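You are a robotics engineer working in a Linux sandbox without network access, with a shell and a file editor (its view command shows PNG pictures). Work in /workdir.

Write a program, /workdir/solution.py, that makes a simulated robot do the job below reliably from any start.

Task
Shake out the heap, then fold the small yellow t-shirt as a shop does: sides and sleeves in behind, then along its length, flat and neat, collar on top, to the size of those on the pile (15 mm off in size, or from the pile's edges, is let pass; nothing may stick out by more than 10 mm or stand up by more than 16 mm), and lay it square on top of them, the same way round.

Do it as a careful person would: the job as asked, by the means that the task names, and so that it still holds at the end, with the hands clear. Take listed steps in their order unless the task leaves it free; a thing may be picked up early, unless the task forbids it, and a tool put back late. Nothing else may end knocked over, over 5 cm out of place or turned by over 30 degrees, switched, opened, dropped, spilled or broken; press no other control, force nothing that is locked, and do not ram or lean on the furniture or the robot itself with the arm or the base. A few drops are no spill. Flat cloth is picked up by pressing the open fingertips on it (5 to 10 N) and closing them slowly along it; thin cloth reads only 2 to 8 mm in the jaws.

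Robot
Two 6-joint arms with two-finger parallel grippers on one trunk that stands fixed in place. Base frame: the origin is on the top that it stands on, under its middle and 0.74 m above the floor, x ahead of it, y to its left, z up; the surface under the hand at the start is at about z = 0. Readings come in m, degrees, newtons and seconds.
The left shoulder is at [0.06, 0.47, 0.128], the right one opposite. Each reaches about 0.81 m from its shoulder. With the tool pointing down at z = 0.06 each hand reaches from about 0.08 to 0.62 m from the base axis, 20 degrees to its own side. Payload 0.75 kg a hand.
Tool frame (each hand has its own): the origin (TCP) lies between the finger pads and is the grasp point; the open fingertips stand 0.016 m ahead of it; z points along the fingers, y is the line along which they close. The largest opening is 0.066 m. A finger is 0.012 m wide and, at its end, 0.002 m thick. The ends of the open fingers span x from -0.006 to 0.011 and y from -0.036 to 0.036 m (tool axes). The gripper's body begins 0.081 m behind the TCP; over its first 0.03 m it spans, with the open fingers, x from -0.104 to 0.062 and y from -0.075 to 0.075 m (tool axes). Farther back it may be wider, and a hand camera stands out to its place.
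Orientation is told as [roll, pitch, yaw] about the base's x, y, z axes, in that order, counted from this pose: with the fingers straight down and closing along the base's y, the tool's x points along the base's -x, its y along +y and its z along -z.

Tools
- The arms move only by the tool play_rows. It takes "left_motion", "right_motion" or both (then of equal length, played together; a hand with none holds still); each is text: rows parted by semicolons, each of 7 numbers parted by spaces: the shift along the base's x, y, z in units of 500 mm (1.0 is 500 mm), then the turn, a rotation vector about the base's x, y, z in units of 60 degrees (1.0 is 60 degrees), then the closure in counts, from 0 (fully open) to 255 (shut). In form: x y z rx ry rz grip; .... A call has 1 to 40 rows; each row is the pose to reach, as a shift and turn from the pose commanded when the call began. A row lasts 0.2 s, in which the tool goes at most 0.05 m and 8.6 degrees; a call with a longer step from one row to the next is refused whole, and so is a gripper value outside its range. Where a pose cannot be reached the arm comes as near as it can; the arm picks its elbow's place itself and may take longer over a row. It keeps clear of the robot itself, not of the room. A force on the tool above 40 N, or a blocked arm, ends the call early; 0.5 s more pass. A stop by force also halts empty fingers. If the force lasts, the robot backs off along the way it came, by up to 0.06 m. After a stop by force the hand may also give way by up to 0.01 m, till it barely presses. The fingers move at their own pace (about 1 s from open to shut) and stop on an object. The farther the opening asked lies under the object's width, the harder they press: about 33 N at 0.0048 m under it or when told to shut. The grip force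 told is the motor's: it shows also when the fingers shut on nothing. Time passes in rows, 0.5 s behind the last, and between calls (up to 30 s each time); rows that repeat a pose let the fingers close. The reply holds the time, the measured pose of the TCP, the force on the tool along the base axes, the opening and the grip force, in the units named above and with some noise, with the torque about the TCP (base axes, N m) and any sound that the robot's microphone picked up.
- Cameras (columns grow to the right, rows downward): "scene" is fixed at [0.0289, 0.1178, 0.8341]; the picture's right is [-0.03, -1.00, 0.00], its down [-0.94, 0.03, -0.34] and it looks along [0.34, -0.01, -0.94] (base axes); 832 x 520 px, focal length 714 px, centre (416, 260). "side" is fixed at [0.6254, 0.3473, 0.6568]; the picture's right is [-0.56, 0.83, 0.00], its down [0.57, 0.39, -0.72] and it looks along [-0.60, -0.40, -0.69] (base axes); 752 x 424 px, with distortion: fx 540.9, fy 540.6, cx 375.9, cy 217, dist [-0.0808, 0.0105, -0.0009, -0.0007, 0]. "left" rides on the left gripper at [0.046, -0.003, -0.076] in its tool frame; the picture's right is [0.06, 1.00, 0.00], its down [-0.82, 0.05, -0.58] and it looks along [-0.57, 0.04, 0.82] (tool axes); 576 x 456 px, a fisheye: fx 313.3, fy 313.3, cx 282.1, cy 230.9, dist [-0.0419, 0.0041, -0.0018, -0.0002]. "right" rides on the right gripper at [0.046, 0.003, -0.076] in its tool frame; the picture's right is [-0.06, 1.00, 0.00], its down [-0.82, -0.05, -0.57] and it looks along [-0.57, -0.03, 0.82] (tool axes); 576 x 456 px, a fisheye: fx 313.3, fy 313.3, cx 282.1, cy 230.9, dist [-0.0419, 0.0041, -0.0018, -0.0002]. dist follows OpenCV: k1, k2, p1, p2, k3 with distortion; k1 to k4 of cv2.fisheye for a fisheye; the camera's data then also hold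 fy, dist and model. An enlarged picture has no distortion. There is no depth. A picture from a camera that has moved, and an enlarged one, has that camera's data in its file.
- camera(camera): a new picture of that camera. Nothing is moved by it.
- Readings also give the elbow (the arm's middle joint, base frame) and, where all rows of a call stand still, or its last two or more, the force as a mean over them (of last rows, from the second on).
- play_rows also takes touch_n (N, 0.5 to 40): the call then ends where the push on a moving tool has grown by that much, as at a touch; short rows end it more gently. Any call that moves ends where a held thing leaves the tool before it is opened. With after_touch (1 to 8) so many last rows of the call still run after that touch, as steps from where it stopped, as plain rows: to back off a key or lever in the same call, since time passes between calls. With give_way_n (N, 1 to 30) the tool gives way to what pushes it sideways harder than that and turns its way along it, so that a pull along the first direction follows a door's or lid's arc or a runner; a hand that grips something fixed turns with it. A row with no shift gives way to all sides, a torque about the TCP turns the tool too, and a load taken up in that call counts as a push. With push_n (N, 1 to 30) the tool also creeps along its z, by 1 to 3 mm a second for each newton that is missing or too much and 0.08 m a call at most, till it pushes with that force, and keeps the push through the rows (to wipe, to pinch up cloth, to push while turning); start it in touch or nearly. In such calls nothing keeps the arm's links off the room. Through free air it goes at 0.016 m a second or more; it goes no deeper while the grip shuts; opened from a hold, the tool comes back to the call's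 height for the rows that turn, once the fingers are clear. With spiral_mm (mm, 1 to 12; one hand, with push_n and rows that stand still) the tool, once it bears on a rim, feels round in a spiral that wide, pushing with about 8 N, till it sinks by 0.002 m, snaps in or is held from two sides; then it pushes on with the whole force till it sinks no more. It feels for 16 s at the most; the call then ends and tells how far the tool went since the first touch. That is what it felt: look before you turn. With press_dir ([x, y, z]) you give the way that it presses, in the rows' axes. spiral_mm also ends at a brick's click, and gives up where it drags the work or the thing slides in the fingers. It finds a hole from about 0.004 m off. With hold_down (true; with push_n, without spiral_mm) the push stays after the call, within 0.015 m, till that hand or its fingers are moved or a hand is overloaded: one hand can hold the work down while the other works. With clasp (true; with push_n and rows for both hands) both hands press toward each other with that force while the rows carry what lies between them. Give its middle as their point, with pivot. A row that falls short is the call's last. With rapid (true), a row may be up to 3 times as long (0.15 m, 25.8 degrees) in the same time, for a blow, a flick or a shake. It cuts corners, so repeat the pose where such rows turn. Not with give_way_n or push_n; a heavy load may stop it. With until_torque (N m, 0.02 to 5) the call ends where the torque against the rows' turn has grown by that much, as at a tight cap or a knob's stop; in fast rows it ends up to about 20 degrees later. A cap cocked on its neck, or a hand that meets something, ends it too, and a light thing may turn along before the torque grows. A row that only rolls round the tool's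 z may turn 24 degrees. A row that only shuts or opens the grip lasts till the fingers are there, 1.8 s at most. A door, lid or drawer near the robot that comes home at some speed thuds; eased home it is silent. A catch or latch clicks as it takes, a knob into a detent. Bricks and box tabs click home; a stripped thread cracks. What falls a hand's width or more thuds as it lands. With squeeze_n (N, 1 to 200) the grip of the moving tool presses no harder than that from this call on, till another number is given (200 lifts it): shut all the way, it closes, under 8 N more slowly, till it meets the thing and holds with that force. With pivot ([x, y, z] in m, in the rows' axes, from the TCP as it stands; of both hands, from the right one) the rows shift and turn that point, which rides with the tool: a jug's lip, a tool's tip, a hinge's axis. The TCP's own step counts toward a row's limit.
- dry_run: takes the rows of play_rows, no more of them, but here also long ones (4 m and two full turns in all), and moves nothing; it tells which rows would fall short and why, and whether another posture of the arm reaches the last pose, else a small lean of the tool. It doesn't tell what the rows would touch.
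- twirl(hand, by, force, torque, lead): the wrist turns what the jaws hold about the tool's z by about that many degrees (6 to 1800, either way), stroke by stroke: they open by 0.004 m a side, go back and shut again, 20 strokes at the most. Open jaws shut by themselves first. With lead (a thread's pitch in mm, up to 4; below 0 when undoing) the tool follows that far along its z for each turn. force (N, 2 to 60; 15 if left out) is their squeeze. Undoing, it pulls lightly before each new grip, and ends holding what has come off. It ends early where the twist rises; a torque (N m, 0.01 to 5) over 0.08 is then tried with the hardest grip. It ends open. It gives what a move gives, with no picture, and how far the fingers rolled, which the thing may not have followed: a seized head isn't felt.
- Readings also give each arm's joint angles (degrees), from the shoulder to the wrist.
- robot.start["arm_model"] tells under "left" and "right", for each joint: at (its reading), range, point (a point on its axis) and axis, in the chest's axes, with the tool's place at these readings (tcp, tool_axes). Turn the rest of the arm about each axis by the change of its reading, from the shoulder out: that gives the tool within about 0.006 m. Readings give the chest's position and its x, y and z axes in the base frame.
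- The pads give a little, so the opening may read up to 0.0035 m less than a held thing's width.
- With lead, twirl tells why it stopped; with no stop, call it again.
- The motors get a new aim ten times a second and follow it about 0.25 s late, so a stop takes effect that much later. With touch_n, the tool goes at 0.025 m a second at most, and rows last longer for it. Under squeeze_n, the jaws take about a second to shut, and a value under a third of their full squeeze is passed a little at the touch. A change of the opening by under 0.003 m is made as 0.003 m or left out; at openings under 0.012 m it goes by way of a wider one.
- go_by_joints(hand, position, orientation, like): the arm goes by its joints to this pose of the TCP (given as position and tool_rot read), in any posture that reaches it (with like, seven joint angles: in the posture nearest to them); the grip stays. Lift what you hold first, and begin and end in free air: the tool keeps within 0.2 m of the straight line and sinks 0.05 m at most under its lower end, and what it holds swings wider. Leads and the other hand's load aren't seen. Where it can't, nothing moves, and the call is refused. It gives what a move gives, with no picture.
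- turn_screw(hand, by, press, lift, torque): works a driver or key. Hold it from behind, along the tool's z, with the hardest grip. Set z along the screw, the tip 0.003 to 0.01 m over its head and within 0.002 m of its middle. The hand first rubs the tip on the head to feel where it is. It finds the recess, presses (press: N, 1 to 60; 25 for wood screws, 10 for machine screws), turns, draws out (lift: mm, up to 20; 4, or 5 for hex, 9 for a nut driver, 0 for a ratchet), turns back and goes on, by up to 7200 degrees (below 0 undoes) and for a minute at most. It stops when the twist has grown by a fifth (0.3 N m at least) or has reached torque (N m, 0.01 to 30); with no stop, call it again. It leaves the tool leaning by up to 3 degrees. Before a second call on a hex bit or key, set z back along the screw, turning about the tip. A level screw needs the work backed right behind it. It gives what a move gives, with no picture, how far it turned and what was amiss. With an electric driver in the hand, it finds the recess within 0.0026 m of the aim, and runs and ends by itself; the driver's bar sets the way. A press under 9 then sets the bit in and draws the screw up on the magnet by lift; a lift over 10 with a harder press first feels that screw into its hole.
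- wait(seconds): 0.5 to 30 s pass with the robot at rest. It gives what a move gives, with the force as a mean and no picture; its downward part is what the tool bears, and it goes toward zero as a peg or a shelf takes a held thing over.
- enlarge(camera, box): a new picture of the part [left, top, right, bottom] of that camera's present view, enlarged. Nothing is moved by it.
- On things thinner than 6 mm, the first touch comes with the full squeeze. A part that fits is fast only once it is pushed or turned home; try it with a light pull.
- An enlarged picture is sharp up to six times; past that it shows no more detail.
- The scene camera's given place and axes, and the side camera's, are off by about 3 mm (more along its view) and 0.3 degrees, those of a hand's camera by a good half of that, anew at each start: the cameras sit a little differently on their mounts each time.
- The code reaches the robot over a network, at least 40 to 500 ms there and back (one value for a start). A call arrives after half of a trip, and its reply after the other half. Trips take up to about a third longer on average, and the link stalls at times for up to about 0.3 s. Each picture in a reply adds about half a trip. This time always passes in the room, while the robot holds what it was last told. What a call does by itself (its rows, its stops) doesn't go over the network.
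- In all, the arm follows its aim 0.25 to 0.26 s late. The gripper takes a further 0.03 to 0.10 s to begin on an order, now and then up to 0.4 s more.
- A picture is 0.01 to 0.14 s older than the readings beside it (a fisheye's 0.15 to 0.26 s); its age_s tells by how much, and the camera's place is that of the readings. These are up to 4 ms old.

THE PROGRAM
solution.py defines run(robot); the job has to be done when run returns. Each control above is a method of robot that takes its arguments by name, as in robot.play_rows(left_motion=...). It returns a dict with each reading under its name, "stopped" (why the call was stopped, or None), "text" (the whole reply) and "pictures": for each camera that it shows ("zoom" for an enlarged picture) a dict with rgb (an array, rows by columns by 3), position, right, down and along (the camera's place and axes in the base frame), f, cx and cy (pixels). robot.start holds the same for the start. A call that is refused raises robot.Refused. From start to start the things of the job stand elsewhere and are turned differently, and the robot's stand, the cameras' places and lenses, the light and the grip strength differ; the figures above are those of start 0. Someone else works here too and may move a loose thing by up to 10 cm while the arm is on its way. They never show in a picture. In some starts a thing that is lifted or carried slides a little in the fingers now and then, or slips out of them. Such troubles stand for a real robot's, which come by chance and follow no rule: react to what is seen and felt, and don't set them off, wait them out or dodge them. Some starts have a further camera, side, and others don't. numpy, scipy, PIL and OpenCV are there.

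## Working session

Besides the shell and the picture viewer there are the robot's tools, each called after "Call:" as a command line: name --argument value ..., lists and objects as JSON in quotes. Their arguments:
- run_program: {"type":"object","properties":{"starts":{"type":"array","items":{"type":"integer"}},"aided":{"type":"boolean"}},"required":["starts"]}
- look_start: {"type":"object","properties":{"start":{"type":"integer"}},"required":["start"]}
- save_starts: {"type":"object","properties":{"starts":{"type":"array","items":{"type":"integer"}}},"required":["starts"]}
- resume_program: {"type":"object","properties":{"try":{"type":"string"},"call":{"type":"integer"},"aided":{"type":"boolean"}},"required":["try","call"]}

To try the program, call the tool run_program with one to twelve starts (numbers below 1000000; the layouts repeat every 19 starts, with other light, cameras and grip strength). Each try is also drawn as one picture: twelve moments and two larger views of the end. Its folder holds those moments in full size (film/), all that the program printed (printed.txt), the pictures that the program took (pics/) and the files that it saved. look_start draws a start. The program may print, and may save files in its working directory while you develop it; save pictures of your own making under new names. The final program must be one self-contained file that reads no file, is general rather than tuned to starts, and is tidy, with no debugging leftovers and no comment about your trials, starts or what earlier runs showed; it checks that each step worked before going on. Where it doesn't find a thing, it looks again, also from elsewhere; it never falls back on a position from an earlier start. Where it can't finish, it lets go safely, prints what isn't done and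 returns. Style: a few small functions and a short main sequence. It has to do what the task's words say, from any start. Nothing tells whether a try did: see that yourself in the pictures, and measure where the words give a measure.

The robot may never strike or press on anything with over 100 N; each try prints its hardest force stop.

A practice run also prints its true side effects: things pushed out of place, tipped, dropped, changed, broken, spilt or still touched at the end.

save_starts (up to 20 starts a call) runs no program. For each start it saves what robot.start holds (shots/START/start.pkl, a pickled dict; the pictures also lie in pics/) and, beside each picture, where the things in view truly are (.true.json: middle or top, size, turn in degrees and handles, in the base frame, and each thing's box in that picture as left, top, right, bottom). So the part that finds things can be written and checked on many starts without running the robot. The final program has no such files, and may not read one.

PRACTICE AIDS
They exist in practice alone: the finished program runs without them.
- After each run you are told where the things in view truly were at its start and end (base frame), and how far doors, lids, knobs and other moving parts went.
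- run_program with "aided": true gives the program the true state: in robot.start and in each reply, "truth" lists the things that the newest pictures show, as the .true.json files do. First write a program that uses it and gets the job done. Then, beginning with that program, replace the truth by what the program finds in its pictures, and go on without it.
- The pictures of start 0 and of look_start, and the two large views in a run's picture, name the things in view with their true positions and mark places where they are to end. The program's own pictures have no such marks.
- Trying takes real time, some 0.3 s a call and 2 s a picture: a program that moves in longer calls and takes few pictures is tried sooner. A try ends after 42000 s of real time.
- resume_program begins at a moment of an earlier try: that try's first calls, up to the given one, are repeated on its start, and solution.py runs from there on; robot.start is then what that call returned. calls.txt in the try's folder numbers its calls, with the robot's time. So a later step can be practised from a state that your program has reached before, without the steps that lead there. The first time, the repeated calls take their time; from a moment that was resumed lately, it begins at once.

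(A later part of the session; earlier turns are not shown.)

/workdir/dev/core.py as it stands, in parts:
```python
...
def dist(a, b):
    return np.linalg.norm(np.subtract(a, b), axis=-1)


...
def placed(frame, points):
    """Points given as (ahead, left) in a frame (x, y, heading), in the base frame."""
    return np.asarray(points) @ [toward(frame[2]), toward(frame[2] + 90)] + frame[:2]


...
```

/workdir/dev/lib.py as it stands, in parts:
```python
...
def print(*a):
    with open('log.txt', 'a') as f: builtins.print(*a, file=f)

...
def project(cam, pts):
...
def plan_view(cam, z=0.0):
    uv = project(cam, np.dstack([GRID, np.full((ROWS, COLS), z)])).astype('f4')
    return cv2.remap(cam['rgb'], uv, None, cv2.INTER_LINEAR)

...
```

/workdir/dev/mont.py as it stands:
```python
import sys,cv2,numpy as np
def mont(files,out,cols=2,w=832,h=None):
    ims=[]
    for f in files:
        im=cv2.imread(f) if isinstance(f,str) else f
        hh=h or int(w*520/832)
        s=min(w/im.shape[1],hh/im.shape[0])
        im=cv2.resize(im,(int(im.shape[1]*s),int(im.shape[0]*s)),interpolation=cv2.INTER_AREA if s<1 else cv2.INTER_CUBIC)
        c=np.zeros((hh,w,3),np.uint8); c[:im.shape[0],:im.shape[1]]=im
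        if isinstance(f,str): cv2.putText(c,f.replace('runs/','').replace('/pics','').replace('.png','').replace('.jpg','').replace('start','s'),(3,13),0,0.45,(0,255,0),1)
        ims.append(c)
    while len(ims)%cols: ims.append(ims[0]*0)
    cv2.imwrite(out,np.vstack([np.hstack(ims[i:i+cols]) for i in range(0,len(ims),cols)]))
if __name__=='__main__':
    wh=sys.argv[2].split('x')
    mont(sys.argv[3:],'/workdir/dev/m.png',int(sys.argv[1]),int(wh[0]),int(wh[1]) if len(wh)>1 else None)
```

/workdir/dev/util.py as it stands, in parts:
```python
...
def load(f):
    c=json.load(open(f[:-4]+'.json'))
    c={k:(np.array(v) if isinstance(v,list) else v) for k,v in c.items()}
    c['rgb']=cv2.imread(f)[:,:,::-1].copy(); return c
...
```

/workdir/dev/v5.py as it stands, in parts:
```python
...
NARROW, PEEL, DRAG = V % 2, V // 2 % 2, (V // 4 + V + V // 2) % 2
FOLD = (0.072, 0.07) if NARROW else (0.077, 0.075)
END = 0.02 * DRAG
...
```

View /workdir/dev/m.png

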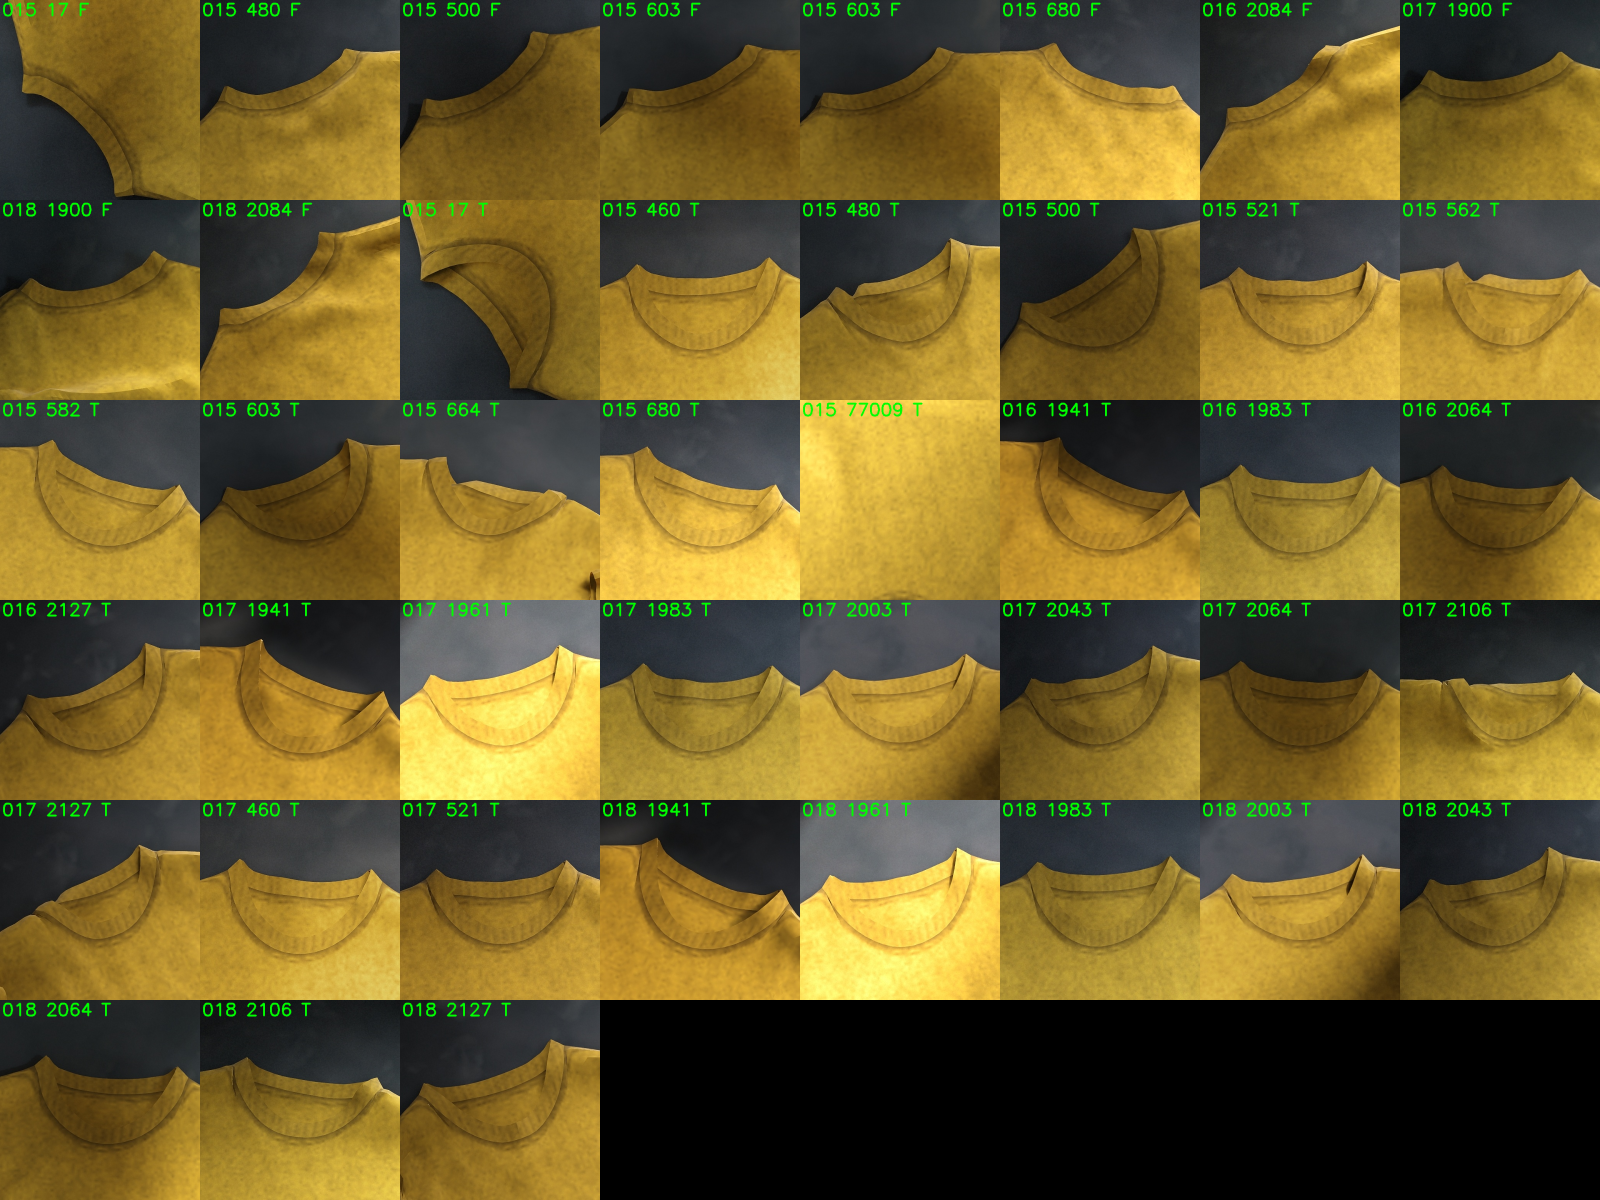

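Call:
save_starts --starts '[480,500,603,680,460,562,582,664,521,1920,1900,1941,1961,1983,2003,2043,2064,2084,2106,2127]'

```text
shots/480: start.pkl, pics/000_scene.true.json, pics/000_right.true.json, pics/000_left.true.json, pics/000_side.true.json
shots/500: start.pkl, pics/000_scene.true.json, pics/000_right.true.json, pics/000_left.true.json, pics/000_side.true.json
shots/603: start.pkl, pics/000_scene.true.json, pics/000_right.true.json, pics/000_left.true.json, pics/000_side.true.json
shots/680: start.pkl, pics/000_scene.true.json, pics/000_right.true.json, pics/000_left.true.json, pics/000_side.true.json
shots/460: start.pkl, pics/000_scene.true.json, pics/000_right.true.json, pics/000_left.true.json, pics/000_side.true.json
shots/562: start.pkl, pics/000_scene.true.json, pics/000_right.true.json, pics/000_left.true.json, pics/000_side.true.json
shots/582: start.pkl, pics/000_scene.true.json, pics/000_right.true.json, pics/000_left.true.json, pics/000_side.true.json
shots/664: start.pkl, pics/000_scene.true.json, pics/000_right.true.json, pics/000_left.true.json, pics/000_side.true.json
shots/521: start.pkl, pics/000_scene.true.json, pics/000_right.true.json, pics/000_left.true.json, pics/000_side.true.json
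shots/1920: start.pkl, pics/000_scene.true.json, pics/000_right.true.json, pics/000_left.true.json, pics/000_side.true.json
shots/1900: start.pkl, pics/000_scene.true.json, pics/000_right.true.json, pics/000_left.true.json, pics/000_side.true.json
shots/1941: start.pkl, pics/000_scene.true.json, pics/000_right.true.json, pics/000_left.true.json, pics/000_side.true.json
shots/1961: start.pkl, pics/000_scene.true.json, pics/000_right.true.json, pics/000_left.true.json, pics/000_side.true.json
shots/1983: start.pkl, pics/000_scene.true.json, pics/000_right.true.json, pics/000_left.true.json, pics/000_side.true.json
shots/2003: start.pkl, pics/000_scene.true.json, pics/000_right.true.json, pics/000_left.true.json, pics/000_side.true.json
shots/2043: start.pkl, pics/000_scene.true.json, pics/000_right.true.json, pics/000_left.true.json, pics/000_side.true.json
shots/2064: start.pkl, pics/000_scene.true.json, pics/000_right.true.json, pics/000_left.true.json, pics/000_side.true.json
shots/2084: start.pkl, pics/000_scene.true.json, pics/000_right.true.json, pics/000_left.true.json, pics/000_side.true.json
shots/2106: start.pkl, pics/000_scene.true.json, pics/000_right.true.json, pics/000_left.true.json, pics/000_side.true.json
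shots/2127: start.pkl, pics/000_scene.true.json, pics/000_right.true.json, pics/000_left.true.json, pics/000_side.true.json
```

```bash
cd /workdir/dev; cat > q17.py <<'E'
import sys,pickle,glob; sys.path.insert(0,'/workdir')
import numpy as np, solution as S
P={'collar':(.525,.045),'cuffL':(.55,.28),'cuffR':(.55,-.17),'hemL':(.115,.19),'hemR':(.115,-.1),'striphem':(.115,0),'lane':(.61,.24),'pileL':(.42,.29),'pileN':(.2,.29),'slvR':(.41,-.2)}
for f in sorted(glob.glob('/workdir/shots/*/start.pkl'),key=lambda f:int(f.split('/')[-2])):
    st=pickle.load(open(f,'rb')); out=[]
    for c in 'scene','side':
        if c not in st['pictures']: out.append('NONE'); continue
        cam=st['pictures'][c]; size=np.array(cam['rgb'].shape[1::-1])
        out.append([k for k,p in P.items() if not ((uv:=S.project(cam,[*p,0]))>0).all() or not (uv<size).all()])
    c=st['pictures']['scene']
    if out[0] or out[1]=='NONE': print(f.split('/')[-2],np.round(c['position'],2),round(c['f']),c['rgb'].shape[:2],c.get('model'),out)
print(len(glob.glob('/workdir/shots/*/start.pkl')))
E
python3 q17.py; cat ../runs/018_start1983/pics/178_zoom.json
```

```text
5 [ 0.11 -0.05  0.83] 714 (520, 832) None [['hemR'], ['cuffL', 'lane', 'pileL']]
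14 [0.11 0.07 0.84] 714 (520, 832) None [['lane'], ['cuffL', 'lane', 'pileL']]
17 [0.28 0.13 0.86] 714 (520, 832) None [['cuffL', 'lane', 'pileL'], ['hemL', 'pileN']]
19 [-0.01  0.24  0.8 ] 714 (520, 832) None [['hemL'], ['collar', 'cuffL', 'cuffR', 'lane', 'slvR']]
1003 [0.09 0.03 0.84] 711 (520, 832) None [['hemR'], ['hemL', 'pileN']]
1920 [0.31 0.03 0.85] 714 (520, 832) None [['collar', 'cuffR', 'lane', 'slvR'], []]
77009 [0.49 0.18 0.81] 714 (520, 832) None [['collar', 'cuffL', 'cuffR', 'lane'], ['hemL', 'pileN']]
300012 [0.18 0.06 0.86] 714 (520, 832) None [['lane'], ['collar', 'cuffR', 'slvR']]
59
{"position": [0.1041, 0.1213, 0.8514], "right": [0.0106, -0.9999, 0.0], "down": [-0.9754, -0.0103, -0.2201], "along": [0.2201, 0.0023, -0.9755], "f": 1790.2, "cx": 959.8, "cy": 572.0, "age_s": 0.115}
```

```bash
cd /workdir/dev; cat > q18.py <<'E'
import sys,pickle,glob,re,json; sys.path.insert(0,'/workdir')
import numpy as np, cv2, solution as S
from scipy import ndimage
from mont import mont
def samples():
    for d in sorted(glob.glob('/workdir/runs/01[5-8]_start*')):
        s=int(d.split('start')[1]); L=open(d+'/log.txt').read(); F=re.findall(r'FACE (\w+) (\[.*\])',L)
        if not F: continue
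        cam=pickle.load(open(f'/workdir/shots/{s}/start.pkl','rb'))['pictures']['scene']; size=np.array([832,520])
        for f,(t,fr) in zip(sorted(glob.glob(d+'/face_scene*.jpg')),F):
            fr=np.array(json.loads(fr)); p=[*S.placed(fr,(-0.03,0)),0]
            half=np.minimum(.12*cam['f']/S.dist(p,cam['position']),416)*size/832; uv=np.clip(S.project(cam,p),half,size-half)
            b=np.array([int(v) for v in (*(uv-half),*(uv+half))]); k=832/(b[2]-b[0]); c=(b[:2]+b[2:])/2
            z=dict(cam,rgb=cv2.imread(f)[:,:,::-1].copy(),f=cam['f']*k,cx=416+(cam['cx']-c[0])*k,cy=260+(cam['cy']-c[1])*k)
            yield d[14:17]+' '+str(s),t=='True',fr,z
def neckline(picture, frame):
    step=0.0005
    grid=S.placed(frame,np.dstack(np.meshgrid(np.arange(0,-0.1,-step),np.arange(0.07,-0.07,-step),indexing='ij')))
    plan=S.plan_view(picture,0.005,grid); shade=np.log(plan[...,1]+10.0)
    dark=ndimage.gaussian_filter(shade,(1.3,3),order=(2,0))
    dark/=np.median(abs(dark[90:]))+1e-9
    across=np.linspace(-0.026,0.026,27); best=(0,)
    for depth in np.arange(0.042,0.08,0.0005):
      for mid in np.arange(-0.016,0.0161,0.002):
        for r in (0.035,0.042,0.05,0.06):
            v=ndimage.map_coordinates(dark,[(depth-across**2/(2*r))/step,(0.07-mid-across)/step],order=1)
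            best=max(best,(np.percentile(v,30),depth,mid,r))
    return best,plan,dark
if __name__=='__main__':
    ims=[]
    for n,t,fr,z in sorted(samples(),key=lambda x:x[1]):
        b,plan,dark=neckline(z,fr); print(n,t,np.round(b,3).tolist())
        ims.append(np.vstack([plan[:,:,::-1],cv2.cvtColor(np.clip(128-dark*15,0,255).astype('u1'),8)]))
    mont(ims[:20],'m.png',10,160,228)
E
python3 q18.py | tr '\n' ';'
```

```text
015 17 False [0.492, 0.077, -0.008, 0.035];015 480 False [0.469, 0.042, -0.01, 0.05];015 500 False [0.581, 0.072, -0.012, 0.06];015 603 False [0.435, 0.071, -0.01, 0.05];015 603 False [0.784, 0.072, -0.01, 0.05];015 680 False [0.463, 0.072, -0.014, 0.05];016 2084 False [0.778, 0.066, -0.01, 0.035];017 1900 False [0.447, 0.071, -0.014, 0.05];018 1900 False [0.592, 0.051, 0.008, 0.06];018 2084 False [0.291, 0.07, -0.012, 0.06];015 17 True [11.524, 0.066, -0.002, 0.042];015 460 True [10.388, 0.071, 0.002, 0.042];015 480 True [8.975, 0.066, -0.002, 0.042];015 500 True [10.891, 0.067, -0.002, 0.042];015 521 True [9.855, 0.068, -0.004, 0.06];015 562 True [9.203, 0.066, -0.004, 0.042];015 582 True [10.638, 0.068, 0.0, 0.05];015 603 True [11.841, 0.067, -0.004, 0.05];015 664 True [8.448, 0.066, 0.012, 0.035];015 680 True [10.545, 0.07, -0.002, 0.042];015 77009 True [0];016 1941 True [12.344, 0.07, 0.0, 0.042];016 1983 True [11.272, 0.073, 0.004, 0.06];016 2064 True [12.051, 0.073, 0.002, 0.05];016 2127 True [12.348, 0.07, 0.004, 0.05];017 1941 True [11.803, 0.072, 0.002, 0.05];017 1961 True [10.453, 0.069, -0.002, 0.042];017 1983 True [10.278, 0.072, 0.002, 0.05];017 2003 True [11.511, 0.067, 0.002, 0.05];017 2043 True [10.636, 0.067, 0.004, 0.05];017 2064 True [11.027, 0.07, 0.0, 0.05];017 2106 True [2.508, 0.066, -0.008, 0.035];017 2127 True [8.379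, 0.062, 0.002, 0.042];017 460 True [9.873, 0.073, 0.002, 0.042];017 521 True [10.712, 0.067, 0.0, 0.05];018 1941 True [12.2, 0.069, 0.0, 0.042];018 1961 True [9.977, 0.07, 0.0, 0.042];018 1983 True [10.587, 0.068, 0.004, 0.042];018 2003 True [10.198, 0.066, 0.0, 0.05];018 2043 True [9.589, 0.068, 0.006, 0.05];018 2064 True [11.703, 0.069, -0.004, 0.042];018 2106 True [11.092, 0.065, 0.002, 0.05];018 2127 True [10.34, 0.066, -0.002, 0.042];
```

View /workdir/dev/m.png

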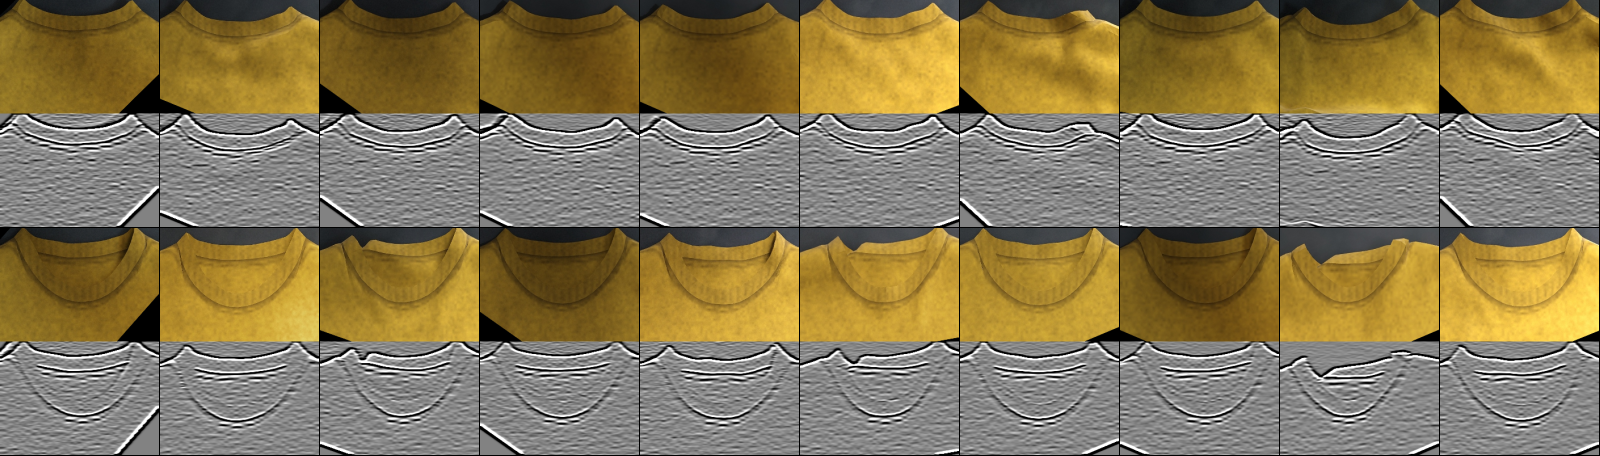

